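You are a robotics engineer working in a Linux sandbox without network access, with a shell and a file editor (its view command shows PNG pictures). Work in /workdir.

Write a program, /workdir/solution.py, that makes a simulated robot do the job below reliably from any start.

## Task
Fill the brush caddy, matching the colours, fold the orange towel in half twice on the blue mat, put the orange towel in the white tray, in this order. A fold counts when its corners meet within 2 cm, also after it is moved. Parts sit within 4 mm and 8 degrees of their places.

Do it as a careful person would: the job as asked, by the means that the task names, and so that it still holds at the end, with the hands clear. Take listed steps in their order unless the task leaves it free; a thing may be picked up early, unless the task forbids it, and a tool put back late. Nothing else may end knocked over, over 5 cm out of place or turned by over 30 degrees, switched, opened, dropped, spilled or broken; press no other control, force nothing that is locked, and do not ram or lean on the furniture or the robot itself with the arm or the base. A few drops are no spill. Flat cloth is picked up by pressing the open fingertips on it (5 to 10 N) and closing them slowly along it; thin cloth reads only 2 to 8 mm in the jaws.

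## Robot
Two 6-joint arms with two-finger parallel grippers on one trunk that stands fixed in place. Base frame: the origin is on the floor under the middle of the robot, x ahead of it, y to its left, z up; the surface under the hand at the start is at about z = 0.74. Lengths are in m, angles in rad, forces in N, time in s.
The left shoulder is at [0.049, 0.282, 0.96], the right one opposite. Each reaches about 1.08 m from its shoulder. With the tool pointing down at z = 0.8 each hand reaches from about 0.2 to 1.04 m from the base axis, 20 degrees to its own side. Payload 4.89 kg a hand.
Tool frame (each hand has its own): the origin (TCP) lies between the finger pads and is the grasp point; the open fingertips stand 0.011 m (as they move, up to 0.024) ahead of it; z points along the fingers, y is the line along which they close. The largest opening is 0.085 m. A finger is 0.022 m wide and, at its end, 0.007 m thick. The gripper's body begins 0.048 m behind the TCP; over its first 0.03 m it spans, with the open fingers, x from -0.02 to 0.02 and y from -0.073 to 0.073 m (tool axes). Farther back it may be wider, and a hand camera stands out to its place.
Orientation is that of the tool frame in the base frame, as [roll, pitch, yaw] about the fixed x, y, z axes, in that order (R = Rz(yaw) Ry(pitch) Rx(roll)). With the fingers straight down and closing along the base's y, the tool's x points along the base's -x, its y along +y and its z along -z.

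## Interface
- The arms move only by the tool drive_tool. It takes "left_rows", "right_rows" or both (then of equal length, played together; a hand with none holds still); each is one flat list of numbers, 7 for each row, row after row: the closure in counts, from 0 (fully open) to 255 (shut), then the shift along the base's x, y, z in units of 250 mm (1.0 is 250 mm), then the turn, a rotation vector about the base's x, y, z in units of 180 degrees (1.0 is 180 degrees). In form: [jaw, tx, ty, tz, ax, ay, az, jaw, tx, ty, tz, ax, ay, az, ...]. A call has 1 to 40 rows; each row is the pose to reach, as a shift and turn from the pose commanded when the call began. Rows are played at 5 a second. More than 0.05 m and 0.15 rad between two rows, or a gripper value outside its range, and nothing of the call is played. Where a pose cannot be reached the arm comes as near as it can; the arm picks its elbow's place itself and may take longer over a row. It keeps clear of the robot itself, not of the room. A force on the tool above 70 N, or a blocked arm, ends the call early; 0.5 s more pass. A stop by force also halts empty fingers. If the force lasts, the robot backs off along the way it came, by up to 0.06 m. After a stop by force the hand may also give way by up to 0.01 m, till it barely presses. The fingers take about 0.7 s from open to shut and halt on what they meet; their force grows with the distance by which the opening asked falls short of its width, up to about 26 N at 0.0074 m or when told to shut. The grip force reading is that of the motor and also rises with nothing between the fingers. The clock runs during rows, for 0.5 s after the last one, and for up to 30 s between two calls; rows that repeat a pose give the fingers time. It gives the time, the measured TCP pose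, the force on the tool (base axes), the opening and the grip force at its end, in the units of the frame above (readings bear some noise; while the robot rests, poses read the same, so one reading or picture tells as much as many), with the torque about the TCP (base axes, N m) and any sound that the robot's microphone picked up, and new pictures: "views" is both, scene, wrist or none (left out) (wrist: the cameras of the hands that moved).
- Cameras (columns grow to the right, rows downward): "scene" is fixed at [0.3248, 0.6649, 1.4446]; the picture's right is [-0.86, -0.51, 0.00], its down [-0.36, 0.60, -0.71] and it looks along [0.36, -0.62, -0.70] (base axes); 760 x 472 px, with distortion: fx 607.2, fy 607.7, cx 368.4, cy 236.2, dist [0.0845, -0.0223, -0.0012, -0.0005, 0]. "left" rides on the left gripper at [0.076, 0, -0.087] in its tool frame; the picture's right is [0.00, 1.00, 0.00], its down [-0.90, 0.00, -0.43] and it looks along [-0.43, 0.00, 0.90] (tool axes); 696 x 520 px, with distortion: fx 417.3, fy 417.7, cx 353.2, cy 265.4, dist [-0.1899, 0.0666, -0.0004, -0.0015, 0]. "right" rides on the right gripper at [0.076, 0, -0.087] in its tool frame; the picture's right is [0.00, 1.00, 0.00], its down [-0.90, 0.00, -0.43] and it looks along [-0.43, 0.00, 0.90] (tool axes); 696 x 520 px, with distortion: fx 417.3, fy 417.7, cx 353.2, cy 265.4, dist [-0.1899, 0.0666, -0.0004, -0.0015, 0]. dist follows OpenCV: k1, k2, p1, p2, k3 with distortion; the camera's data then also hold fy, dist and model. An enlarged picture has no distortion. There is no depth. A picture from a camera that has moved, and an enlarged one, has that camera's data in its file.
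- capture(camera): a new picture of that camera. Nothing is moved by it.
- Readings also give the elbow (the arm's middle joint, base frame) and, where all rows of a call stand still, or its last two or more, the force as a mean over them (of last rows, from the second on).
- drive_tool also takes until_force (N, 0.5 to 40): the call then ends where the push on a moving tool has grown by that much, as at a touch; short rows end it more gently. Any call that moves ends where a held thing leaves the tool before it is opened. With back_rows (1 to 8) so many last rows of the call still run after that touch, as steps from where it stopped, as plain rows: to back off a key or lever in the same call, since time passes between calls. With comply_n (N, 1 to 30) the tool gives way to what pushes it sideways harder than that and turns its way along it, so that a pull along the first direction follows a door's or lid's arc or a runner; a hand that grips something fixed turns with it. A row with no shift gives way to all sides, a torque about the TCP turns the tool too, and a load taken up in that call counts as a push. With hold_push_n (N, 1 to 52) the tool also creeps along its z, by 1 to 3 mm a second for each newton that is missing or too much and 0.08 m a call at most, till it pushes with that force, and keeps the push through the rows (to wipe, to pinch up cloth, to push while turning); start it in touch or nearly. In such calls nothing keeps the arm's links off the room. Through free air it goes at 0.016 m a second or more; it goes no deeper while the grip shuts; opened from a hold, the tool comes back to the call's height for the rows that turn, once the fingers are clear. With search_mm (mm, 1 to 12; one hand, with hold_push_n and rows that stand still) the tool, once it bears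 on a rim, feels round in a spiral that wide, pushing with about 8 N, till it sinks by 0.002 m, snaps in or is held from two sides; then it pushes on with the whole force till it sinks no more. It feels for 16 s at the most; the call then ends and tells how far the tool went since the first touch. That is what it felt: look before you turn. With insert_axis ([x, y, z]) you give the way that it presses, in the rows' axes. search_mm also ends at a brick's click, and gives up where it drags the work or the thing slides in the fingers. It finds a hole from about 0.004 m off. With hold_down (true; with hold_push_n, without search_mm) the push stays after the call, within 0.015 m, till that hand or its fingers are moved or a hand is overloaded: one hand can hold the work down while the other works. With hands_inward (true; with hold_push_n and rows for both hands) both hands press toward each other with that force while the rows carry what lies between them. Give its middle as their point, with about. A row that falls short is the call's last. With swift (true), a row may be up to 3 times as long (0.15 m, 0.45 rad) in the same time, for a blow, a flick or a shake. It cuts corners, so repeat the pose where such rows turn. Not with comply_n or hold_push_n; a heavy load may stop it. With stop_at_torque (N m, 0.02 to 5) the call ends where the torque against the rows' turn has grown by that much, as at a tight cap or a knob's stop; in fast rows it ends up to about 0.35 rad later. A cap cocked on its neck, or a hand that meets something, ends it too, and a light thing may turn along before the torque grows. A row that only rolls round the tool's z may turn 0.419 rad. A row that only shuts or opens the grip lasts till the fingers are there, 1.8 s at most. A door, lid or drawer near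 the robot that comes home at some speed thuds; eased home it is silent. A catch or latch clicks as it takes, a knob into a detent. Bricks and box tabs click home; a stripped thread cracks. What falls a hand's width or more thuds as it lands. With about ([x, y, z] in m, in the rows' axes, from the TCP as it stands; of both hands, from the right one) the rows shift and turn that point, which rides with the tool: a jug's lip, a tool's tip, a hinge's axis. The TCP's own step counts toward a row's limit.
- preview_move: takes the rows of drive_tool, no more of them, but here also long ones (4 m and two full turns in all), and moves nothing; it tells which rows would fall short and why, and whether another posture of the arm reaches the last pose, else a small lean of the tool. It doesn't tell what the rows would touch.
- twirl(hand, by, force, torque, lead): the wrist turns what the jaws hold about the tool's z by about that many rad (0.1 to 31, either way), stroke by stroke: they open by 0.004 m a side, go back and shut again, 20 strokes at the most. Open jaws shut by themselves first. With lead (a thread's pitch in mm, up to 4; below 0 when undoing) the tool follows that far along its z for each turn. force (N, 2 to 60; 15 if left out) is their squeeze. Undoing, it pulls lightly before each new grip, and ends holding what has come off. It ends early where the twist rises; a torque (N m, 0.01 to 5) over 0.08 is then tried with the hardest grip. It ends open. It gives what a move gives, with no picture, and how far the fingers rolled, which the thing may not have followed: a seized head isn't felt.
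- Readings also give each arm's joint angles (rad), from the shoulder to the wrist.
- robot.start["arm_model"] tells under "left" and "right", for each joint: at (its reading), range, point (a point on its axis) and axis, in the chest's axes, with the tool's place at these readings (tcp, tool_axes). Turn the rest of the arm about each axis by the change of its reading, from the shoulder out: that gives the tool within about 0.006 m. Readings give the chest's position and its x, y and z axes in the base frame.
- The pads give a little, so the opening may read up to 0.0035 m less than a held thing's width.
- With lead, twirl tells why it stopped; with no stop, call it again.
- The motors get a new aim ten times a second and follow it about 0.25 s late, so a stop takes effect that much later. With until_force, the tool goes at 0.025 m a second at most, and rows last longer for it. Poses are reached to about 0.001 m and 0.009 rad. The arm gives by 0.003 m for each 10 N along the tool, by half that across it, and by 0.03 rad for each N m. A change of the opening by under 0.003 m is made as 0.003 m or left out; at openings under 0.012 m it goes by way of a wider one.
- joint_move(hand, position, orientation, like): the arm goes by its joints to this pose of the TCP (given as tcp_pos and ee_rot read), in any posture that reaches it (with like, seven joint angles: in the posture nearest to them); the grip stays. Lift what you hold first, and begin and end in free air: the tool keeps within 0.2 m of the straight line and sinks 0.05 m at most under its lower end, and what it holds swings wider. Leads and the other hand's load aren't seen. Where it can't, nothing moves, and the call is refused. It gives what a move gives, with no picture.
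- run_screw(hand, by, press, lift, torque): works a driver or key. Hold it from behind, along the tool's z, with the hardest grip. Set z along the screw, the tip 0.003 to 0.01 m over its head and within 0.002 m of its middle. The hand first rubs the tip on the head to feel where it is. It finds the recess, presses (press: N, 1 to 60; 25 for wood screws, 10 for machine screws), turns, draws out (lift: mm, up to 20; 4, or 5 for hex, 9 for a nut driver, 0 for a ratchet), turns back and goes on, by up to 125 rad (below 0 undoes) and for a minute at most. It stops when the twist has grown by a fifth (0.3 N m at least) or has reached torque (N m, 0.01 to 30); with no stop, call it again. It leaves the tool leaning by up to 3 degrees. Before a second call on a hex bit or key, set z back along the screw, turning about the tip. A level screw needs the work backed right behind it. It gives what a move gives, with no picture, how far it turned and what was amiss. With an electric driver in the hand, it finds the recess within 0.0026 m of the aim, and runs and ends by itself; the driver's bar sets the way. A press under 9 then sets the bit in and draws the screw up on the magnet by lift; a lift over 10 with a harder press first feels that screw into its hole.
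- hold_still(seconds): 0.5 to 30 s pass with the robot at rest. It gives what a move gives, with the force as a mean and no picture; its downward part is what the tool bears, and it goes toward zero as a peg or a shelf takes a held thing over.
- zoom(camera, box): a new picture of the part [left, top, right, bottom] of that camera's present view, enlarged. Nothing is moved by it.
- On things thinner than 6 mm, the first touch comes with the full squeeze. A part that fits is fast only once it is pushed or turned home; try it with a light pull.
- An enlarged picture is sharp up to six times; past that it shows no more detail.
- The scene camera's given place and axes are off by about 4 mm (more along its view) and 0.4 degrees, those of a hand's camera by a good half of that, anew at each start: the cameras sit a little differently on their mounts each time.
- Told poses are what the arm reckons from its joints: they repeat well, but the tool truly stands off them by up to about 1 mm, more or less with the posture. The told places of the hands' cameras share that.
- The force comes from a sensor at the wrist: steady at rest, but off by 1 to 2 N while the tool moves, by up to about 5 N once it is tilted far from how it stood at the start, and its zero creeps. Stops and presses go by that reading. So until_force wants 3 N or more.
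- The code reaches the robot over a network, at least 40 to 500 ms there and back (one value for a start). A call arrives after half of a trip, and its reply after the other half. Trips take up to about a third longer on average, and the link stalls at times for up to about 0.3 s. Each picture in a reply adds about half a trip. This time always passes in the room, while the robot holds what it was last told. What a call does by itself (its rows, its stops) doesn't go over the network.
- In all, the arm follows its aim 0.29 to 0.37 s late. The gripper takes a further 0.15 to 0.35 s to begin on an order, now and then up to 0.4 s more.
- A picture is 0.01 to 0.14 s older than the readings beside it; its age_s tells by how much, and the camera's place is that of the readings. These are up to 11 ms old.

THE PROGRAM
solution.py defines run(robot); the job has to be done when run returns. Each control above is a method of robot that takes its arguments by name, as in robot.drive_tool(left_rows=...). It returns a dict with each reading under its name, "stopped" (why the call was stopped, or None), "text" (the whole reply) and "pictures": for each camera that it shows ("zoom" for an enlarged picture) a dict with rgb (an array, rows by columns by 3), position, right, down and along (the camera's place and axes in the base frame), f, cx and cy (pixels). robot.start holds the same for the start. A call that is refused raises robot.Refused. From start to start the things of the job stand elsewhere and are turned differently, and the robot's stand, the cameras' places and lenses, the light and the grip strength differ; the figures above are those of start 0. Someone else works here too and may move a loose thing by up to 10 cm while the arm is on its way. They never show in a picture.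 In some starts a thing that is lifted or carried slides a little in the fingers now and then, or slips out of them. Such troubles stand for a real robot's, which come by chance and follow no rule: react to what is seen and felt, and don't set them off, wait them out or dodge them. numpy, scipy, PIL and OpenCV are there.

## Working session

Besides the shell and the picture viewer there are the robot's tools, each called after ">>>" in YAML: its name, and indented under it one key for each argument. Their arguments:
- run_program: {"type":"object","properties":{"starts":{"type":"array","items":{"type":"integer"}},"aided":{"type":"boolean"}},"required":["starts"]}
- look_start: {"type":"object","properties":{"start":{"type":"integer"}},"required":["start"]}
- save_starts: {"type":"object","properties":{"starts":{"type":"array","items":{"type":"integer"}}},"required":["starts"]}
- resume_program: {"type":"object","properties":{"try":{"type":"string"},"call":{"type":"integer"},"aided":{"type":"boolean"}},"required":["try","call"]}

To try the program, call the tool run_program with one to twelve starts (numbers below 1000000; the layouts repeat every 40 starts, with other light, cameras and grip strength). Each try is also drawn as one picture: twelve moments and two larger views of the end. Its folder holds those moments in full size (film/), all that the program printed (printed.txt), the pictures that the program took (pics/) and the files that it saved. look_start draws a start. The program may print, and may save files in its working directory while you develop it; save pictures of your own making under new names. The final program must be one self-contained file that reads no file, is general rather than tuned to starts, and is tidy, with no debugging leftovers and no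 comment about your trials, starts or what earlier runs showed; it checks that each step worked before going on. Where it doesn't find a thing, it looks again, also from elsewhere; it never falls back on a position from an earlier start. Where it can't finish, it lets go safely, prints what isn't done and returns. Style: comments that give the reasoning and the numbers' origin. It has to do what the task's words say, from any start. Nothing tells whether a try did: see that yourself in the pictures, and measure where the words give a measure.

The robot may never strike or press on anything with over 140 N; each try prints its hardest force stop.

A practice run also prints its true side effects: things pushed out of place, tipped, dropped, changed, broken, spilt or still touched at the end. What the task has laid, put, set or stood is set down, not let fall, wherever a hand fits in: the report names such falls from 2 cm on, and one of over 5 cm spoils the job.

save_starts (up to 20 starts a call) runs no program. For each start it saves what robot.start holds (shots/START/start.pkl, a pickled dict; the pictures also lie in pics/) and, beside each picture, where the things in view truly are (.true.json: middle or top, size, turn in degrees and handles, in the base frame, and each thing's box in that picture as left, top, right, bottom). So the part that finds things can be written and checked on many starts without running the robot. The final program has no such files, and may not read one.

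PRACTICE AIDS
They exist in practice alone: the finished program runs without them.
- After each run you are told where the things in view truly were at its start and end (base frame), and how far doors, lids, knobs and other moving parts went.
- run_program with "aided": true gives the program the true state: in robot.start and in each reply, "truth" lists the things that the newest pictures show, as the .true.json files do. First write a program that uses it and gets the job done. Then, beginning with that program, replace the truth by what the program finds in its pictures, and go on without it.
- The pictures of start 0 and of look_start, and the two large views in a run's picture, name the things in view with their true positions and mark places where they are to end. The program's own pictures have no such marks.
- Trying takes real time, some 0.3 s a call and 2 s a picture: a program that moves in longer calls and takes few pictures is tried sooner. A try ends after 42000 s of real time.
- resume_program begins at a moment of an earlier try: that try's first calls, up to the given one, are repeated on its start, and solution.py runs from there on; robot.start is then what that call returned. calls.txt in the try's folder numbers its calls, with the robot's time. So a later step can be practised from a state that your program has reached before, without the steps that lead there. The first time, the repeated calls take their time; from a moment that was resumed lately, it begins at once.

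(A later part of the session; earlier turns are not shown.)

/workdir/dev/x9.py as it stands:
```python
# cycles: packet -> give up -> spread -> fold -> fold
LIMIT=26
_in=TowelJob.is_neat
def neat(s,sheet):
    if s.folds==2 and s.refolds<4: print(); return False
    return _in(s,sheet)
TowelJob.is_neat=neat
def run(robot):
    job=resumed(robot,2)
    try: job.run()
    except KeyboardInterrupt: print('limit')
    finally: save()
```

```bash
cd /workdir && cat src/c_caddyvision.py; cat src/*.py dev/hooks.py dev/tail5.py dev/x9.py > solution.py
```

```text
# ---------------------------------------------------------------- seeing the caddy and its parts

# The caddy, measured in pictures from above: a wooden block with two rows of three holes.
# Each hole has a coloured ring 6 mm wide. Listed: place along and across, and radius.
CADDY_HALF = np.array([0.085, 0.0575])
CADDY_TOP = TABLE + 0.036
HOLES = np.array([(-0.056, -0.028, 0.0132), (0.0, -0.028, 0.0132), (0.056, -0.028, 0.0132),
                  (-0.056, 0.028, 0.0183), (0.0, 0.028, 0.0132), (0.056, 0.028, 0.0183)])
RING = 0.006
FILLED_TOP = TABLE + 0.108      # the cap of a bottle that stands in it


class Caddy:
    """Where the caddy stands, and which hole has which colour."""

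    def __init__(self, xy, yaw, colours=None):
        self.xy, self.yaw, self.colours = np.array(xy), float(yaw), colours

    def place(self, local):
        along = heading(self.yaw)
        local = np.asarray(local)
        return self.xy + local[..., :1] * along + local[..., 1:2] * left_of(along)

    def hole(self, colour):
        return self.place(HOLES[self.colours.index(colour), :2])

    def gap(self, xy):
        """How far outside the block these places lie (below 0: inside)."""
        along = heading(self.yaw)
        local = np.stack([(xy - self.xy) @ along, (xy - self.xy) @ left_of(along)], -1)
        over = np.abs(local) - CADDY_HALF
        return np.linalg.norm(np.maximum(over, 0), axis=-1) + np.minimum(over.max(-1), 0)

    def clearance(self, points):
        """The least level gap between these points and the block with all its holes filled."""
        low, high = (points[points[:, 2] < top + 0.005, :2] for top in (CADDY_TOP, FILLED_TOP))
        to_parts = distance(high[:, None], self.place(HOLES[:, :2])) - HOLES[:, 2]
        return min(self.gap(low).min(initial=0.1), to_parts.min(initial=0.1))

    def hull(self, top=FILLED_TOP):
        corners = self.place(CADDY_HALF * np.array([(1, 1), (1, -1), (-1, 1), (-1, -1)]))
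        return at_height(corners[:, None], [TABLE, top]).reshape(-1, 3)

    def circles(self, widen):
        """Points and outward normals of a circle round each hole, `widen` off its edge."""
        out = heading(np.linspace(0, 2 * np.pi, 36, endpoint=False))
        xy = self.place(HOLES[:, :2])[:, None] + (HOLES[:, 2, None, None] + widen) * out
        return at_height(xy, CADDY_TOP), at_height(np.broadcast_to(out, xy.shape), 0)

    def outline(self):
        """Points and normals of all edges of the top."""
        points, normals = np.concatenate([self.circles(0), self.circles(RING)], 1).reshape(2, -1, 3)
        sides = heading(np.arange(4) * np.pi / 2)[:, None]
        border = (sides + np.linspace(-0.95, 0.95, 30)[:, None] * left_of(sides)) * CADDY_HALF
        out = np.repeat(self.place(sides) - self.xy, 30, 1)
        return (np.concatenate([points, at_height(self.place(border), CADDY_TOP).reshape(-1, 3)]),
                np.concatenate([normals, at_height(out, 0).reshape(-1, 3)]))


def caddy_template(yaw, step):
    """What the top should show, turned by `yaw`: weights for wood and for coloured rings."""
    xy = Grid(np.zeros(2), 0.11, step).xy
    local = np.stack([xy @ heading(yaw), xy @ left_of(heading(yaw))], -1)
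    off_hole = np.min([distance(local, hole) - hole[2] for hole in HOLES], 0)
    off_block = (np.abs(local) - CADDY_HALF).max(-1)
    rings = (off_hole > 0) & (off_hole < RING)
    face = (off_hole > RING) & (off_block < 0)
    round_it = (off_block > 0) & (off_block < 0.008)
    return face - 1.0 * rings - 0.5 * round_it, rings - 0.5 * face


def fit_caddy(view, caddy):
    """Set the edges of rings and block on the picture's edges. Gives the caddy and how well
    the part of it that shows fits, from 0 to 1; a true fit gives 0.5 to 0.6."""
    def score(place):
        return view.edge(*Caddy(place[:2], place[2]).outline()).sum()

    place, total = climb(score, [*caddy.xy, caddy.yaw], [0.001, 0.001, 0.015], 4)
    caddy = Caddy(place[:2], place[2], caddy.colours)
    fit = total / max(view.sample(view.free, caddy.outline()[0]).sum(), 60)
    if caddy.colours:
        # The holes repeat, so a caddy moved by just one hole would fit but for its colours.
        rings = [(view.sample(view.colour(colour) * view.free, ring), view.sample(view.free, ring))
                 for colour, ring in zip(caddy.colours, caddy.circles(RING / 2)[0])
                 if colour != "black"]
        right, shown = np.sum(rings, (0, 2))
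        fit *= ramp((right + 3) / (shown + 3), 0.3, 0.6)
    return caddy, fit


def find_caddy(view, near, reach):
    """The caddy within `reach` of `near` and how well it fits, from 0 to 1."""
    grid = Grid(near, reach + 0.11, 0.002)
    top = at_height(grid.xy, CADDY_TOP)
    paints = np.max([view.colour(part.colour) for part in PARTS if part.colour != "black"], 0)
    wood = view.sample(view.colour("wood") * ramp(view.sat, 0.68, 0.56) * view.free, top)
    paint = view.sample(paints * view.free, top)
    trials = []
    for yaw in np.radians(np.arange(0, 360, 4)):
        for_wood, for_paint = caddy_template(yaw, grid.step)
        xy, score = grid.best(grid.match(wood, for_wood) + grid.match(paint, for_paint))
        trials.append((score, *xy, yaw))
    score, x, y, yaw = max(trials)
    # The block looks nearly the same turned half round; only the rings' sizes tell.
    both = [fit_caddy(view, Caddy((x, y), yaw + turn)) for turn in (0, np.pi)]
    return max(both, key=lambda found: found[1])[0], score


def read_ring_colours(view, caddy):
    """The colour of each hole, or None if some ring doesn't show its colour."""
    rings = caddy.circles(RING / 2)[0]
    match = np.zeros((len(HOLES), len(PARTS)))
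    for k, part in enumerate(PARTS):
        # The black ring shines grey under a lamp, so it is told by having no colour.
        has = ramp(view.sat, 0.4, 0.25) if part.colour == "black" else view.colour(part.colour)
        fits = np.abs(HOLES[:, 2] - part.radius) < 0.003
        match[:, k] = view.sample(has * view.free, rings).mean(1) * fits
    holes, parts = optimize.linear_sum_assignment(-match)
    return [PARTS[k].colour for k in parts] if match[holes, parts].min() > 0.25 else None


class Part:
    """A brush or bottle: a coloured cylinder, with bristles or a cap from `body` up to `height`."""

    def __init__(self, colour, kind):
        self.colour, self.name = colour, f"{colour} {kind}"
        # Measured in side views. A bottle's lowest 10 mm are clear, so its colour begins higher.
        # It is gripped high on the body, so that the fingers stay over its neighbours in the caddy.
        sizes = {"brush": (0.012, 0.0, 0.07, 0.088, 0.055),
                 "bottle": (0.0173, 0.01, 0.072, 0.1, 0.06)}
        self.radius, self.clear, self.body, self.height, self.grip = sizes[kind]

    def hull(self, foot, axis=UP):
        """Points round both ends."""
        across = unit(np.cross(axis, [0.6, 0.7, 0.4]))
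        turn = heading(np.linspace(0, 2 * np.pi, 12, endpoint=False))
        rim = (self.radius + 0.001) * turn @ [across, np.cross(axis, across)]
        return np.concatenate([foot + rim, foot + self.height * axis + rim])


PARTS = [Part(colour, "brush") for colour in ("red", "green", "yellow", "black")]
PARTS += [Part(colour, "bottle") for colour in ("teal", "purple")]
TOP_RADIUS = 0.0112     # of the bristles and of the cap alike


def sight_lines(view, foot, axis):
    """Directions square to a cylinder's axis: away from the camera and sideways; and the slant."""
    ray = unit(foot + 0.035 * axis - view.origin)
    across = ray - axis * np.sum(ray * axis, -1, keepdims=True)
    return unit(across), np.cross(axis, unit(across)), np.linalg.norm(across, axis=-1)


def part_score(view, has, part, foot, axis=UP, lowest=0.0):
    """How well the part's colour fits the picture with its foot at these places, and how much
    of it shows there. What is nearer its foot than `lowest` is hidden."""
    away, side, slant = sight_lines(view, foot, axis)
    r = part.radius
    along = np.linspace(max(part.clear, lowest) + 0.006, part.body - 0.006, 4)

    def ribs(offsets, along=along):
        return np.stack([foot + offset + t * axis for offset in offsets for t in along], -2)

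    body = ribs([r * (np.sin(a) * side - np.cos(a) * away) for a in (-0.8, 0, 0.8)])
    free = view.sample(view.free, body)
    score = (view.sample(has, body) * free).sum(-1) / np.maximum(free.sum(-1), 1)
    not_there = [(0.8, ribs([(r + 0.005) * side, -(r + 0.005) * side]))]
    if not lowest:
        not_there.append((0.3, ribs([-(r + 0.002) * away], [-0.004, -0.01])))
    if part.colour != "black":      # bristles may be black
        not_there.append((0.3, ribs([0 * away], [part.height])))
    for weight, points in not_there:
        score -= weight * view.sample(has, points).mean(-1)
    # Seen along its axis, a part shows next to nothing of its side.
    return score, free.mean(-1) * ramp(slant, 0.03, 0.25)


def joint_score(views, maps, part, foot, axis=UP, lowest=0.0):
    """The part's score over several pictures, each counting as far as it shows the part."""
    scores, shown = np.swapaxes([part_score(view, has, part, foot, axis, lowest)
                                 for view, has in zip(views, maps)], 0, 1)
    return (scores * shown).sum(0) / (shown.sum(0) + 0.2)


def colour_maps(views, part):
    return [view.colour(part.colour) * view.free for view in views]


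def find_part(views, part, grid, caddy, axes=(UP,)):
    """The most likely foot of the part on the table, its axis (one of `axes`), and the score."""
    maps, trials = colour_maps(views, part), []
    for axis in axes:
        height = TABLE + part.radius * (1 - axis[2])
        feet = at_height(grid.xy - part.body / 2 * axis[:2], height)    # the grid is of middles
        score = joint_score(views, maps, part, feet, axis)
        xy, score = grid.best(score * (caddy.gap(grid.xy) > part.radius - 0.004))
        trials.append((at_height(xy - part.body / 2 * axis[:2], height), axis, score))
    return max(trials, key=lambda trial: trial[2])


LEVEL_AXES = at_height(heading(np.arange(16) * np.pi / 8), 0)


def outline_score(view, has, part, foot, axis=UP):
    """How well the part's two side lines lie on edges of the picture, with its colour inside."""
    out = sight_lines(view, foot, axis)[1] * np.array([1, -1])[:, None, None]
    along = np.linspace(part.clear + 0.004, part.body - 0.008, 14)[:, None]
    points = foot + along * axis + part.radius * out
    return (view.edge(points, out) * (0.3 + view.sample(has, points - 0.003 * out))).mean()


def fit_standing(views, part, foot):
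    """The exact foot of a standing part; each picture fixes it across its line of sight."""
    maps = [view.colour(part.colour) for view in views]

    def score(xy):
        return np.mean([outline_score(view, has, part, at_height(xy, TABLE))
                        for view, has in zip(views, maps)])

    trials = Grid(foot, 0.005, 0.001).xy.reshape(-1, 2)
    return at_height(climb(score, max(trials, key=score), [0.0005, 0.0005], 2)[0], TABLE)


def fit_lying(views, part, foot, axis):
    """The exact foot and axis of a lying part. Its top is the end that shows bristles or a cap."""
    maps = colour_maps(views, part)
    middle = foot + part.body / 2 * axis

    def laid(place):
        axis = at_height(heading(place[2]), 0)
        return at_height(place[:2], foot[2]) - part.body / 2 * axis, axis

    def score(place):
        lines = [outline_score(view, has, part, *laid(place)) for view, has in zip(views, maps)]
        return joint_score(views, maps, part, *laid(place)) + np.mean(lines)

    def busy_top(foot, axis):
        across = np.cross(UP, axis)
        points = (foot + np.linspace(part.body + 0.005, part.height - 0.003, 8)[:, None, None] * axis
                  + np.linspace(-TOP_RADIUS - 0.001, TOP_RADIUS + 0.001, 40)[:, None] * across)
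        return np.mean([view.edge(points, across).mean() for view in views])

    both = [laid(climb(score, [*middle[:2], bearing(axis) + turn], [0.004, 0.004, 0.1])[0])
            for turn in (0, np.pi)]
    return max(both, key=lambda found: busy_top(*found))


MAT_HALF = 0.21     # the mat is square and lies square to the robot


def find_mat(views, near, reach):
    """The mat's middle: where blue and the towel's orange fill its square. And the score."""
    grid = Grid(near, reach + MAT_HALF + 0.04, 0.005)
    table = at_height(grid.xy, TABLE)
    seen = sum(view.sample((2 * np.maximum(view.colour("blue"), view.colour("orange")) - 1)
                           * view.free, table) for view in views)
    inside = np.abs(Grid(np.zeros(2), MAT_HALF + 0.04, grid.step).xy).max(-1) <= MAT_HALF
    return grid.best(grid.match(np.clip(seen, -1, 1), 2.0 * inside - 1))
```

>>> resume_program:
  try: "058_start96"
  call: 144
  aided: true

```text
start 96: the program crashed; ended at 437 s after 61 calls; force stops 0; side effects: wj towel is still touched; picture: runs/064_start96/film.png
truly, at the start (base frame, m): brush caddy middle [0.829, 0.141, 0.758], turned -81.0 degrees; red dauber brush middle [0.624, 0.354, 0.784], turned 154.0 degrees; green dauber brush middle [0.711, 0.254, 0.784], turned 159.0 degrees; yellow dauber brush middle [0.697, 0.153, 0.784], turned 42.0 degrees; black dauber brush middle [0.68, 0.338, 0.784], turned -162.0 degrees; teal bottle middle [0.614, 0.223, 0.79], turned -31.0 degrees; purple bottle middle [0.568, 0.163, 0.79], turned -85.0 degrees; orange towel middle [0.845, -0.115, 0.759], its own corners [[0.796, -0.014, 0.743], [0.762, -0.122, 0.743], [0.825, -0.258, 0.743], [0.844, -0.037, 0.775]], 32% lying open; blue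 mat top [0.745, -0.08, 0.74], turned 90.0 degrees; tray top [0.705, -0.43, 0.744], turned -90.0 degrees; white tray middle [0.705, -0.43, 0.755], turned -90.0 degrees
truly, at the end (base frame, m): brush caddy middle [0.828, 0.141, 0.758], turned -81.0 degrees; red dauber brush middle [0.792, 0.192, 0.792], turned 143.0 degrees; green dauber brush middle [0.8, 0.136, 0.792], turned 117.0 degrees; yellow dauber brush middle [0.809, 0.081, 0.792], turned 4.0 degrees; black dauber brush middle [0.855, 0.145, 0.792], turned -150.0 degrees; teal bottle middle [0.847, 0.201, 0.798], turned -82.0 degrees; purple bottle middle [0.864, 0.09, 0.798], turned -92.0 degrees; orange towel middle [0.769, -0.195, 0.768], its own corners [[0.68, -0.152, 0.76], [0.664, -0.249, 0.835], [0.811, -0.141, 0.743], [0.683, -0.167, 0.743]], 25% lying open; blue mat top [0.745, -0.08, 0.74], turned 90.0 degrees; white tray middle [0.705, -0.43, 0.755], turned -90.0 degrees
n row 24 (right hand): the held thing left the tool; the commanded pose is now the measured one; looking again
t392 open 0.22 140x205 0.77 | shove [-0.06  0.04]  t408 open 0.23 144x209 0.75 | spread 2? 1 the hands would meet; looking again
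Traceback (most recent call last):
  File "solution.py", line 1379, in run
    if self.step():
       ~~~~~~~~~^^
  File "solution.py", line 1406, in step
    self.open_out(outline)
    ~~~~~~~~~~~~~^^^^^^^^^
  File "solution.py", line 1719, in open_out
    self.spread(held, first, aside)
    ~~~~~~~~~~~^^^^^^^^^^^^^^^^^^^^
  File "solution.py", line 2060, in sp
    print('spread',*[nm(s,c) for c in cs.values()],end=' '); return _sp(s,cs,first,aside)
                                                                    ~~~^^^^^^^^^^^^^^^^^^
  File "solution.py", line 1788, in spread
    self.together(*map(swung, (0.67, 0.33, 0)), self.both(0.15, 1.1, half, yaws), speed=0.15, rest=2)
    ~~~~~~~~~~~~~^^^^^^^^^^^^^^^^^^^^^^^^^^^^^^^^^^^^^^^^^^^^^^^^^^^^^^^^^^^^^^^^^^^^^^^^^^^^^^^^^^^^
  File "solution.py", line 1579, in together
    self.rig.move({hand: [(leg[hand], None) for leg in legs] for hand in HANDS}, **options)
    ~~~~~~~~~~~~~^^^^^^^^^^^^^^^^^^^^^^^^^^^^^^^^^^^^^^^^^^^^^^^^^^^^^^^^^^^^^^^^^^^^^^^^^^
  File "solution.py", line 1985, in move
    out=om(s,paths,*a,**k)
  File "solution.py", line 422, in move
    raise Failed("the hands would meet")
<run_path>.Failed: the hands would meet

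During handling of the above exception, another exception occurred:

Traceback (most recent call last):
  File "solution.py", line 2088, in run
    try: job.run()
         ~~~~~~~^^
  File "solution.py", line 1383, in run
    self.let_go()
    ~~~~~~~~~~~^^
  File "solution.py", line 1660, in let_go
    rig.move({hand: [(self.held_at(hand, tip, tip[2], rig.pose(hand).yaw), None) for tip in path]
    ~~~~~~~~^^^^^^^^^^^^^^^^^^^^^^^^^^^^^^^^^^^^^^^^^^^^^^^^^^^^^^^^^^^^^^^^^^^^^^^^^^^^^^^^^^^^^
  File "solution.py", line 1985, in move
    out=om(s,paths,*a,**k)
  File "solution.py", line 422, in move
    raise Failed("the hands would meet")
<run_path>.Failed: the hands would meet
```

```bash
cd /workdir && head -c 2500 runs/064_start96/printed.txt
```

```text
t323 f2 (3,10)(0,-6)(-2,-1)(-3,-3) max 16 est 19 | 
The folds are not neat; opening the towel again
t328 open 0.26 162x171 0.95 | hang 1 peel3+ t359 open 0.49 398x164 0.72 | hang 0 peel1+ stopped in row 24 (right hand): the held thing left the tool; the commanded pose is now the measured one; looking again
t392 open 0.22 140x205 0.77 | shove [-0.06  0.04]  t408 open 0.23 144x209 0.75 | spread 2? 1 the hands would meet; looking again
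Traceback (most recent call last):
  File "solution.py", line 1379, in run
    if self.step():
       ~~~~~~~~~^^
  File "solution.py", line 1406, in step
    self.open_out(outline)
    ~~~~~~~~~~~~~^^^^^^^^^
  File "solution.py", line 1719, in open_out
    self.spread(held, first, aside)
    ~~~~~~~~~~~^^^^^^^^^^^^^^^^^^^^
  File "solution.py", line 2060, in sp
    print('spread',*[nm(s,c) for c in cs.values()],end=' '); return _sp(s,cs,first,aside)
                                                                    ~~~^^^^^^^^^^^^^^^^^^
  File "solution.py", line 1788, in spread
    self.together(*map(swung, (0.67, 0.33, 0)), self.both(0.15, 1.1, half, yaws), speed=0.15, rest=2)
    ~~~~~~~~~~~~~^^^^^^^^^^^^^^^^^^^^^^^^^^^^^^^^^^^^^^^^^^^^^^^^^^^^^^^^^^^^^^^^^^^^^^^^^^^^^^^^^^^^
  File "solution.py", line 1579, in together
    self.rig.move({hand: [(leg[hand], None) for leg in legs] for hand in HANDS}, **options)
    ~~~~~~~~~~~~~^^^^^^^^^^^^^^^^^^^^^^^^^^^^^^^^^^^^^^^^^^^^^^^^^^^^^^^^^^^^^^^^^^^^^^^^^^
  File "solution.py", line 1985, in move
    out=om(s,paths,*a,**k)
  File "solution.py", line 422, in move
    raise Failed("the hands would meet")
<run_path>.Failed: the hands would meet

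During handling of the above exception, another exception occurred:

Traceback (most recent call last):
  File "solution.py", line 2088, in run
    try: job.run()
         ~~~~~~~^^
  File "solution.py", line 1383, in run
    self.let_go()
    ~~~~~~~~~~~^^
  File "solution.py", line 1660, in let_go
    rig.move({hand: [(self.held_at(hand, tip, tip[2], rig.pose(hand).yaw), None) for tip in path]
    ~~~~~~~~^^^^^^^^^^^^^^^^^^^^^^^^^^^^^^^^^^^^^^^^^^^^^^^^^^^^^^^^^^^^^^^^^^^^^^^^^^^^^^^^^^^^^
```

View /workdir/runs/064_start96/film.png

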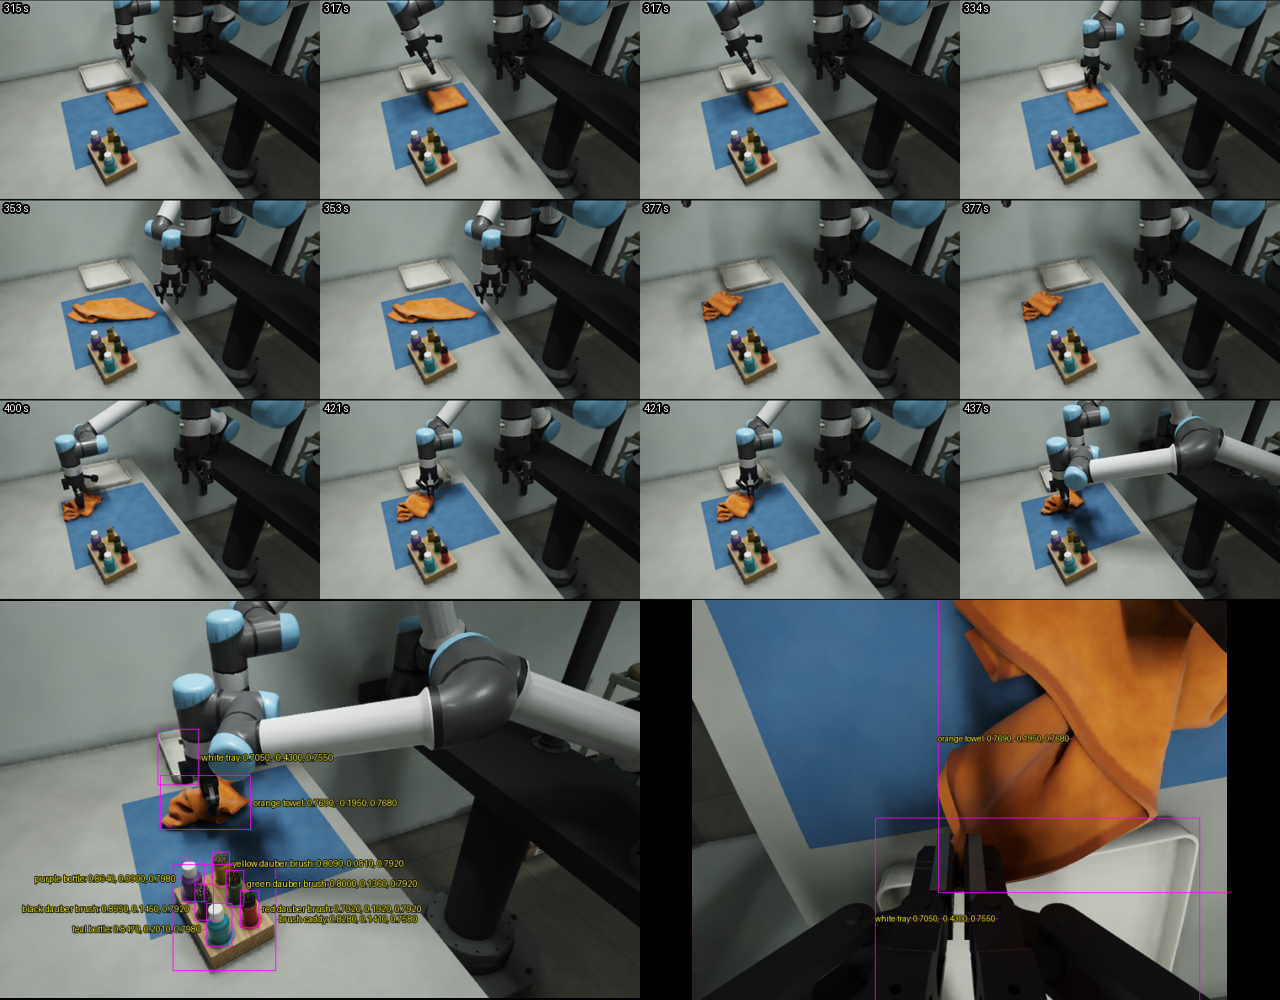

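```bash
cd /workdir && ls dev; for f in dev/x[1-8].py dev/x10.py; do echo "== $f"; head -c 700 $f; echo; done
```

```text
c1.py
e1.py
e2.py
e3.py
e4.py
e5.py
e6.py
e7.py
e8.py
ed.py
geo.py
hooks.py
lib0.py
mont.py
off.py
s1.py
s10.py
s11.py
s12.py
s13.py
s14.py
s15.py
s16.py
s17.py
s18.py
s19.py
s2.py
s20.py
s21.py
s22.py
s23.py
s24.py
s25.py
s26.py
s27.py
s28.py
s29.py
s3.py
s30.py
s31.py
s32.py
s33.py
s34.py
s35.py
s36.py
s37.py
s38.py
s39.py
s4.py
s5.py
s6.py
s7.py
s8.py
s9.py
t1.py
t2.py
t3.py
t4.py
t5.py
t6.py
t7.py
t8.py
t9.py
tail1.py
tail2.py
tail3.py
tail4.py
tail5.py
tick
x1.py
x10.py
x2.py
x3.py
x4.py
x5.py
x6.py
x7.py
x8.py
x9.py
== dev/x1.py
def fold2(self,sheet,lean=.3,short=.035,z=.04,wide=.04,out=.025,side=.06):
    rig, hand = self.rig, "right"
    start, yaw = sheet.place(side, 0), bearing(sheet.away)
    def over(along, z, back):
        return self.held_at(hand, start + along * sheet.right, TABLE + z, yaw, -back * sheet.right)
    self.pinch({hand: Pinch(start, sheet.right, yaw, plies=2)})
    rig.go(hand, over(0.04, 0.045, 0), over(0.08, 0.1, 0), over(.15,.125,0), speed=0.12, rest=1, views="wrist"); rig.view(hand); print('top',describe(self))
    end = sheet.width
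    rig.go(hand, over(0.22, 0.09, lean*.7), over(end - short, z, lean), speed=0.12,views='wrist'); rig.view(hand)
    rig.go(hand, opening=wide, rest=1,views='
== dev/x2.py
def carry(self,sheet,mode='crease',way=(.05,-.005,.35,10,.012),hang=.4,end=.4,turn=0):
    rig, hand = self.rig, "right"
    R,A=sheet.right,sheet.away
    xy,d,L={'crease':(sheet.place(.075,0),R,sheet.width),'ends':(sheet.place(.06,sheet.width),-R,sheet.width),
          'corner':(sheet.place(0.003,sheet.width-.003),unit(A-R),.21),'near':(sheet.place(0,sheet.width-.06),A,sheet.depth)}[mode]
    yaw=wrap(2*(bearing(d)+np.pi/2)+.3)/2-.15
    Pinch.WAYS[4]=way
    self.pinch({hand: Pinch(xy, d, yaw, plies=4)}); rig.go(hand,views='wrist'); rig.view(hand); print('pinch',rig.opening(hand),describe(self))
    held = self.tips(hand)[:2]; free=L-.025
    def over(xy, along, z, lean, t=0):
        e=
== dev/x3.py
def cycle(self,sheet,w=.07,inside=-.005,l0=.15,l1=.45,push=10,slide=.025,mode='corner',n=10):
    rig, hand = self.rig, "right"
    R,A=sheet.right,sheet.away
    xy,d,L={'ends':(sheet.place(.03,sheet.width),-R,.19),'corner':(sheet.place(0.003,sheet.width-.003),unit(A-R),.21),'near':(sheet.place(0,sheet.width-.03),A,.19)}[mode]
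    yaw=wrap(2*(bearing(d)+np.pi/2)+.3)/2-.15
    def at(along,z,lean,op): return Pose(at_height(xy+along*d,z),yaw,lean*d,tip_ahead(op))
    a=inside+w/2; z0=TABLE+w/2*np.sin(l0)+.007*np.sin(l0)
    rig.go(hand,at(a,.85,l0,w),at(a,z0+.02,l0,w),opening=w,rest=1)
    rig.go(hand,at(a,z0+.001,l0,w),speed=.02,until_force=6)
    rig.go(hand,least=3,hold_push_n=push)
    z=
== dev/x4.py
def oc_(job):
    job.rig.go('right',rest=1,views='wrist'); return own(job.rig)
def show(tag,a,b):
    o=np.argsort(a[:,2]); print(tag,*((b-a)[o,:2]*1000).round().astype(int).tolist())
def tug(job,xy,by,z,op=0.):
    rig=job.rig; a=own(rig)
    P=lambda xy,z: Pose(at_height(xy,TABLE+z),-.8,(0,0),tip_ahead(op))
    rig.go('right',P(xy,.05),opening=op,rest=1); rig.go('right',P(xy,z),speed=.03,rest=2); f=rig.force('right')[2]
    rig.go('right',P(xy+by,z),speed=.02,rest=2); rig.go('right',P(xy+by,.06),speed=.06,rest=1)
    show('z%.0f f%.1f by%s'%(z*1e3,f,(by*1e3).round()),a,own(rig))
def run(robot):
    job=resumed(robot,FOLDS); rig=job.rig
    try:
        h=report(job); a=own(rig); print(((a
== dev/x5.py
def cycle(job,sheet,w=.07,l0=.2,push=10,slide=.012,ang=45,lean=.3,drag=0.,early=0.,zend=.02,rel=0,pat=0):
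    rig=job.rig; hand='right'
    inward = turned(sheet.away,np.radians(ang)); xy=sheet.place(0.003, sheet.width - 0.003)
    Pinch.WAYS[4]=(w,l0,push,.005)
    pinch = Pinch(xy, inward, bearing(inward) - np.pi / 2, 4)
    job.pinch({hand:pinch}); op=rig.opening(hand)
    held = job.tips(hand)[:2]
    hangs = sheet.place(sheet.depth, 0) - held
    free = np.linalg.norm(hangs) - 0.015
    def over(along, z, lean=.3):
        return job.held_at(hand, held + along * unit(hangs), TABLE + z, pinch.pose.yaw, lean * pinch.inward)
    rig.go(hand, over(0.015, 0.07), over(0.07, free + 0.07), spee
== dev/x6.py
_lh=TowelJob.lower_half
def lh(s,end,right):
    r=_lh(s,end,right); oc=own(s.rig)[:,:2]
    print('half %.1f (tip %.0f)'%(r*1e3,1e3*(oc[3]-s.tips('right')[:2])@right),end=' '); return r
TowelJob.lower_half=lh
def crease(job,o):
    o=Outline(o.view,o.middle,TABLE+.015); s=Sheet(o); oc=own(job.rig)[:,:2]
    q=np.stack([(o.xy-oc[3])@s.away,-(o.xy-oc[3])@s.right],1)*1000
    print('crease %.1f e %.0f'%(np.median(q[(abs(q[:,0]-25)<12)&(q[:,1]>80),1]),1e3*(oc[3]-oc[0])@s.right))
_st=TowelJob.stroke
def st(s,*a):
    print(describe(s),end=' -> '); return _st(s,*a)
TowelJob.stroke=st
def run(robot):
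    job=resumed(robot,1); rig=job.rig
    job.tray=Tray(job.mat+[-.04,-.35],0)
    try:
        ou
== dev/x7.py
def run(robot):
    job=resumed(robot,1); rig=job.rig; hand='right'; self=job
    job.tray=Tray(job.mat+[-.04,-.35],0)
    try:
        outline=job.survey(); sheet=Sheet(outline); print(describe(job))
        right, away, yaw = sheet.right, sheet.away, bearing(sheet.away)
        def on_end(outline, side):
            inside = sheet.centre + side * 0.09 * right
            inside = inside + (0.06 - outline.extent(inside, -away)) * away
            return inside + outline.extent(inside, side * right) * side * right
        def over(xy, along, z, back=0.0):
            return self.held_at(hand, xy + along * right, TABLE + z, yaw, -back * right)
        start = on_end(outline, -1)
        self.
== dev/x8.py
def run(robot):
    job=resumed(robot,2); rig=job.rig; hand='right'
    job.tray=Tray(job.mat+[-.04,-.35],0)
    try:
      for h,lean,slide,op in [(.0205,.1,.02,.05),(.0185,.12,.022,.05),(.0185,.2,.022,.05),(.0185,.15,.015,.035)]:
        outline=job.survey(); sheet=Sheet(outline); print(describe(job),own(rig)[:,2]-TABLE)
        ways=np.array([-sheet.away,sheet.right]); top=outline.top_corner(sheet.place(0,sheet.width),ways); inward=-unit(ways.sum(0))
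        yaw=bearing(inward)-np.pi/2
        def at(opening,s,dz=0):
            return Pose(at_height(top+inward*(op/2-.005+s),TABLE+h+np.sin(lean)*opening/2+dz),yaw,lean*inward,tip_ahead(opening))
        rig.go(hand,at(op,0,.08),at(op,0,.02
== dev/x10.py
def run(robot):
    job=resumed(robot,0); rig=job.rig; hand='right'
    job.tray=Tray(job.mat+[-.04,-.35],0); job.stacked=3
    todo=[90,135,45,180,90,135,45,-90,-135,-45,-90,225,90,135]
    try:
      outline=_sv(job)
      for n in range(14):
        try:
            true=sorted((c for c in outline.corners() if c.score>.4),key=lambda c:-min(*c.lengths,.05)-.001*np.sin(7*n+c.xy[0]*99))
            true=[c for c in true if job.room(hand,Pinch.at_corner(hand,c))>.006] or sorted(outline.corners(),key=lambda c:c.xy[0])
            pinch=job.aim(hand,true[0]); name=nm(job,true[0])
            job.take_top(hand,pinch,job.stacked); job.stacked=0
            end,axis=np.array([job.near+.01,job.line
```

```bash
cd /workdir && for r in runs/058_* runs/06[12]_*; do echo "$r: $(tr '\n' ' ' < $r/printed.txt | cut -c1-420)"; done; cat dev/s30.py
```

```text
runs/058_start111: t208 open 0.29 154x245 0.74 | slide [-0.06  0.05] t224 open 0.34 178x257 0.70 | spread 1 2 t278 open 0.98 315x319 0.96 | t314 f1 (3,-9)(-1,5) | h168 h157 t350 f2 (-1,11)(4,-9)(-1,2)(0,-4) max 21 | t386 f2 (-3,10)(4,-12)(-1,-2)(1,3) max 23 | Done: the caddy is filled and the folded towel lies in the tray. 
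runs/058_start83: the hand can't get at the black brush or its hole; looking again the black brush is not where it was seen before; looking again the black brush is not where it was seen before; looking again t269 open 0.29 156x239 0.75 | spread 1 2 t320 open 1.0 319x316 0.96 | t354 f1 (0,-10)(2,3) | h169 h159 t390 f2 (0,8)(4,-3)(-1,-2)(-3,-4) max 12 | t422 f2 (-1,8)(3,-5)(-1,-4)(0,1) max 14 | Done: the caddy is filled and the folded 
runs/058_start84: the green brush is not between the jaws; looking again the green brush is not where it was seen before; looking again t422 open 0.3 151x245 0.76 | slide [-0.03  0.02] t438 open 0.32 162x250 0.75 | spread 1 2 t495 open 1.0 317x317 0.98 | t534 f1 (-1,-12)(0,5) | h169 h159 t572 f2 (-1,10)(1,-5)(1,0)(1,-5) max 15 | t607 f2 (-5,8)(-1,-7)(2,-2)(4,2) max 16 | Done: the caddy is filled and the folded towel lies in the tray. 
runs/058_start85: the caddy has moved while the green brush was put in; looking again t269 open 0.34 234x163 0.86 | spread 1 2 t326 open 1.0 317x317 0.98 | t375 f1 (-4,-11)(-2,4) | h168 h160 h159 t417 f2 (1,8)(1,-7)(-2,1)(1,-3) max 15 | t453 f2 (1,7)(-2,-9)(-1,-1)(3,2) max 16 | Done: the caddy is filled and the folded towel lies in the tray. 
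runs/058_start87: t196 open 0.3 154x247 0.75 | spread 1 2 t254 open 0.8 312x306 0.81 | hang 0 t292 open 0.45 202x347 0.62 | spread 3 0 t345 open 1.0 318x317 0.97 | t378 f1 (5,-17)(8,10) | h166 h158 t413 f2 (2,5)(-6,-5)(-1,7)(4,-7) max 14 | t449 f2 (2,3)(-6,0)(-2,5)(6,-8) max 15 | Done: the caddy is filled and the folded towel lies in the tray. 
runs/058_start91: t212 open 0.27 153x222 0.76 | slide [-0.07  0.07] t228 open 0.29 162x233 0.75 | spread 1 2 t283 open 0.99 319x316 0.96 | t318 f1 (1,-16)(3,-2) | h170 h177 h196 h211 t363 f2 (0,-11)(0,-19)(1,14)(-1,16) max 36 | slide [-0.01  0.03] t377 f2 (0,-11)(0,-20)(1,15)(-1,17) max 37 | t412 f2 (-3,-16)(-3,-29)(7,5)(-1,39) max 68 | Done: the caddy is filled and the folded towel lies in the tray. 
runs/058_start92: t237 open 0.29 158x224 0.77 | spread 1 2 t296 open 1.0 317x316 0.97 | t335 f1 (-2,-13)(2,1) | h170 h161 h159 t378 f2 (2,5)(2,-7)(-1,2)(-2,1) max 12 | t415 f2 (2,3)(0,-10)(0,-2)(-1,8) max 18 | Done: the caddy is filled and the folded towel lies in the tray. 
runs/058_start96: t196 open 0.32 165x242 0.77 | spread 1 2 t248 open 1.0 318x318 0.97 | t282 f1 (-4,-10)(1,3) | h166 h159 t317 f2 (3,10)(0,-6)(-2,-1)(-3,-3) max 16 | t348 f2 (3,5)(0,-10)(-1,-2)(-1,5) max 15 | Done: the caddy is filled and the folded towel lies in the tray. 
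runs/058_start98: t198 open 0.27 231x151 0.74 | spread 1 2 t247 open 0.99 318x316 0.97 | slide [ 0.02 -0.01] t263 open 0.97 314x319 0.95 | t304 f1 (-1,-15)(-1,2) | h167 h160 h158 t340 f2 (-1,7)(-1,-7)(0,0)(1,-1) max 14 | t373 f2 (0,9)(-1,-6)(1,-6)(2,4) max 15 | Done: the caddy is filled and the folded towel lies in the tray. 
runs/058_start99: the green brush is not between the jaws; looking again stopped in row 3 (left hand): the held thing left the tool; the commanded pose is now the measured one; looking again t383 open 0.3 162x239 0.74 | spread 1 2 stopped in row 1 (left hand): the held thing left the tool; the commanded pose is now the measured one; looking again t419 open 0.3 162x238 0.74 | spread 0 2 t479 open 0.49 249x369 0.51 | spread 0? 1 a corne
runs/061_start96: t323 f2 (3,10)(0,-6)(-2,-1)(-3,-3) max 16 est 19 |  The folds are not neat; opening the towel again t328 open 0.26 162x171 0.95 | peel2+ t347 open 0.48 160x322 0.91 | spread 1 3 peel1+ peel1+ t397 open 0.53 181x319 0.89 | hang 2 t429 open 0.61 401x220 0.68 | spread 2 1? a corner of the towel is not where it should be; looking again t466 open 0.68 440x211 0.71 | hang 0 peel1+ t501 open 0.43 412x160 0.63 | spread 0 3 a
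runs/062_start96: t323 f2 (3,10)(0,-6)(-2,-1)(-3,-3) max 16 est 19 |  The folds are not neat; opening the towel again t328 open 0.26 162x171 0.95 | hang 1 peel3+ t359 open 0.4 436x142 0.62 | hang 0 peel1+ t392 open 0.41 441x140 0.63 | spread 3? 2 t444 open 0.68 312x301 0.72 | spread 3? 2 t492 open 0.76 313x310 0.77 | spread 3? 2 t544 open 0.76 314x312 0.77 | hang 1 t580 open 0.65 411x225 0.70 | spread 1 0? the hands would meet; lookin
import re,glob,sys,numpy as np
np.set_printoptions(precision=2,suppress=True,linewidth=200)
R=[]
for pat in sys.argv[1:]:
  for run in sorted(glob.glob('runs/'+pat+'*')):
    t=open(run+'/printed.txt').read()
    m=re.findall(r'f1 \((\S+),(\S+)\)\((\S+),(\S+)\)',t); n=re.findall(r'f2 ((?:\(-?\d+,-?\d+\)){4})',t)
    if not m or not n: continue
    a=np.array(m[-1],float); P=lambda s:np.array(re.findall(r'-?\d+',s),float).reshape(4,2)
    b,c=P(n[0]),P(n[-1]); sp=re.findall(r'spread (\S+) (\S+)',t)
    if sp[-1]!=('1','2'): continue
    R.append([*a,*(b[0]-b[1]),*(b[0]-b[3]),*(b[2]-b[3]),*(c[0]-c[1]),*(c[0]-c[3]),*(c[2]-c[3]),np.linalg.norm(c[:,None]-c[None],axis=2).max()])
    print(run[5:],np.array(R[-1]).round().astype(int))
R=np.array(R); R=R[R[:,-1]<40]; print(R.mean(0)); print(R.std(0))
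A=np.c_[R[:,:4],np.ones(len(R))]
for k in (4,5,10,11):
    c=np.linalg.lstsq(A,R[:,k],rcond=None)[0]; print(k,c,np.std(R[:,k]-A@c).round(1))
```

```bash
cd /workdir && python dev/s30.py 045 046 058
```

```text
045_start0 [  0 -12   1   2  -2  11  -2   0   0   2  -4  14  -5  -3  -2  -4  17]
045_start1 [  1 -13   3   2  -2  12  -3  10   2   1  -4  13  -8   6   0  -6  14]
045_start2 [ -3 -11  -1   0   3  14   0   3  -2   1   1  12  -4  -4  -4  -9  17]
045_start21 [ -8 -10   0   3   7  16  10   8   0   3   7  11   6  -5  -2  -7  16]
045_start22 [ -5 -11   0  -1   0  13   0   3   0  -2   3  13  -2  -8  -2 -13  22]
045_start6 [ -5 -13   1   2   2  13   1   4   1   2   3  13   0  -5   0  -7  18]
045_start8 [ -1 -13  -1   4  -1  14  -5  11  -2   3  -2  15 -10   5  -2  -7  15]
045_start9 [ -4 -14   2  -3   2  12   0   4   2  -4   2  13  -7  -2  -1  -8  17]
046_start43 [ -7 -19   1   0   7   6   3   5   1   0   8   5   1  -7   0 -12  14]
046_start44 [  0 -11   2   7  -1  11   1  18   2   6  -3  14  -6   8  -4  -7  15]
046_start45 [ -2 -14  -1   3   0  12  -6  15  -2   2  -1  15  -9  10  -3  -9  20]
046_start47 [  1 -14   2   0  -4  16  -6  10   2  -1  -4  14  -9   1   0 -10  15]
046_start50 [  0 -15   2  -2  -1  19   0   7   2  -3   0  12  -2 -14   1 -21  26]
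046_start51 [ -7 -14  -3   1   7  11   4  10  -4   2   5  12   1   3  -2  -7  13]
046_start52 [ -7 -10   3   1   5  13   3   6   2   0   6  13  -6  -2  -1  -9  19]
046_start53 [  3 -14   1   4  -6  13  -7   5   0   4  -7  14 -11   0  -1  -3  16]
046_start54 [ -4 -11   0   1   3  14   3   9   0   1   0  13  -3   0  -2  -8  13]
046_start55 [-10 -17   1   0   8  14   8   7   0  -1   6  12   4  -4   1  -9  16]
046_start56 [  1 -11  -4   7   3  96   3  84  -5   6  -5  15 -12  -1  -4  -3  17]
046_start58 [ -3 -11   2   3   1  13   2  -1   2   3   6   8  -2 -12  -1  -5  22]
058_start111 [ 3 -9 -1  5 -5 20 -1 15 -1  6 -7 22 -4  7 -2 -5 23]
058_start83 [  0 -10   2   3  -4  11   3  12   2   2  -4  13  -1   7  -1  -5  14]
058_start84 [ -1 -12   0   5  -2  15  -2  15   0   5  -4  15  -9   6  -2  -4  16]
058_start85 [ -4 -11  -2   4   0  15   0  11  -3   4   3  16  -2   5  -4  -3  16]
058_start91 [  1 -16   3  -2   0   8   1 -27   2  -2   0  13  -2 -55   8 -34  68]
058_start92 [ -2 -13   2   1   0  12   4   4   1   1   2  13   3  -5   1 -10  18]
058_start96 [ -4 -10   1   3   3  16   6  13   1   2   3  15   4   0   0  -7  15]
058_start98 [ -1 -15  -1   2   0  14  -2   8  -1   1   1  15  -2   5  -1 -10  15]
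[ -2.56 -12.52   0.44   2.11   0.85  16.52   0.63  10.96   0.     1.7    0.41  13.33  -3.52  -0.33  -1.41  -7.7   17.02]
[ 3.33  2.28  1.73  2.39  3.7  15.81  4.04 15.06  1.92  2.54  4.32  2.8   4.81  6.07  1.5   3.69  3.11]
4 [-1.   -0.15 -0.34  0.12 -3.75] 1.5
5 [ 0.9   0.33 -4.28  0.91 22.98] 12.7
10 [-1.16 -0.04  0.17 -0.1  -2.87] 1.7
11 [ 0.4   0.44 -0.5  -0.04 20.18] 2.0
```

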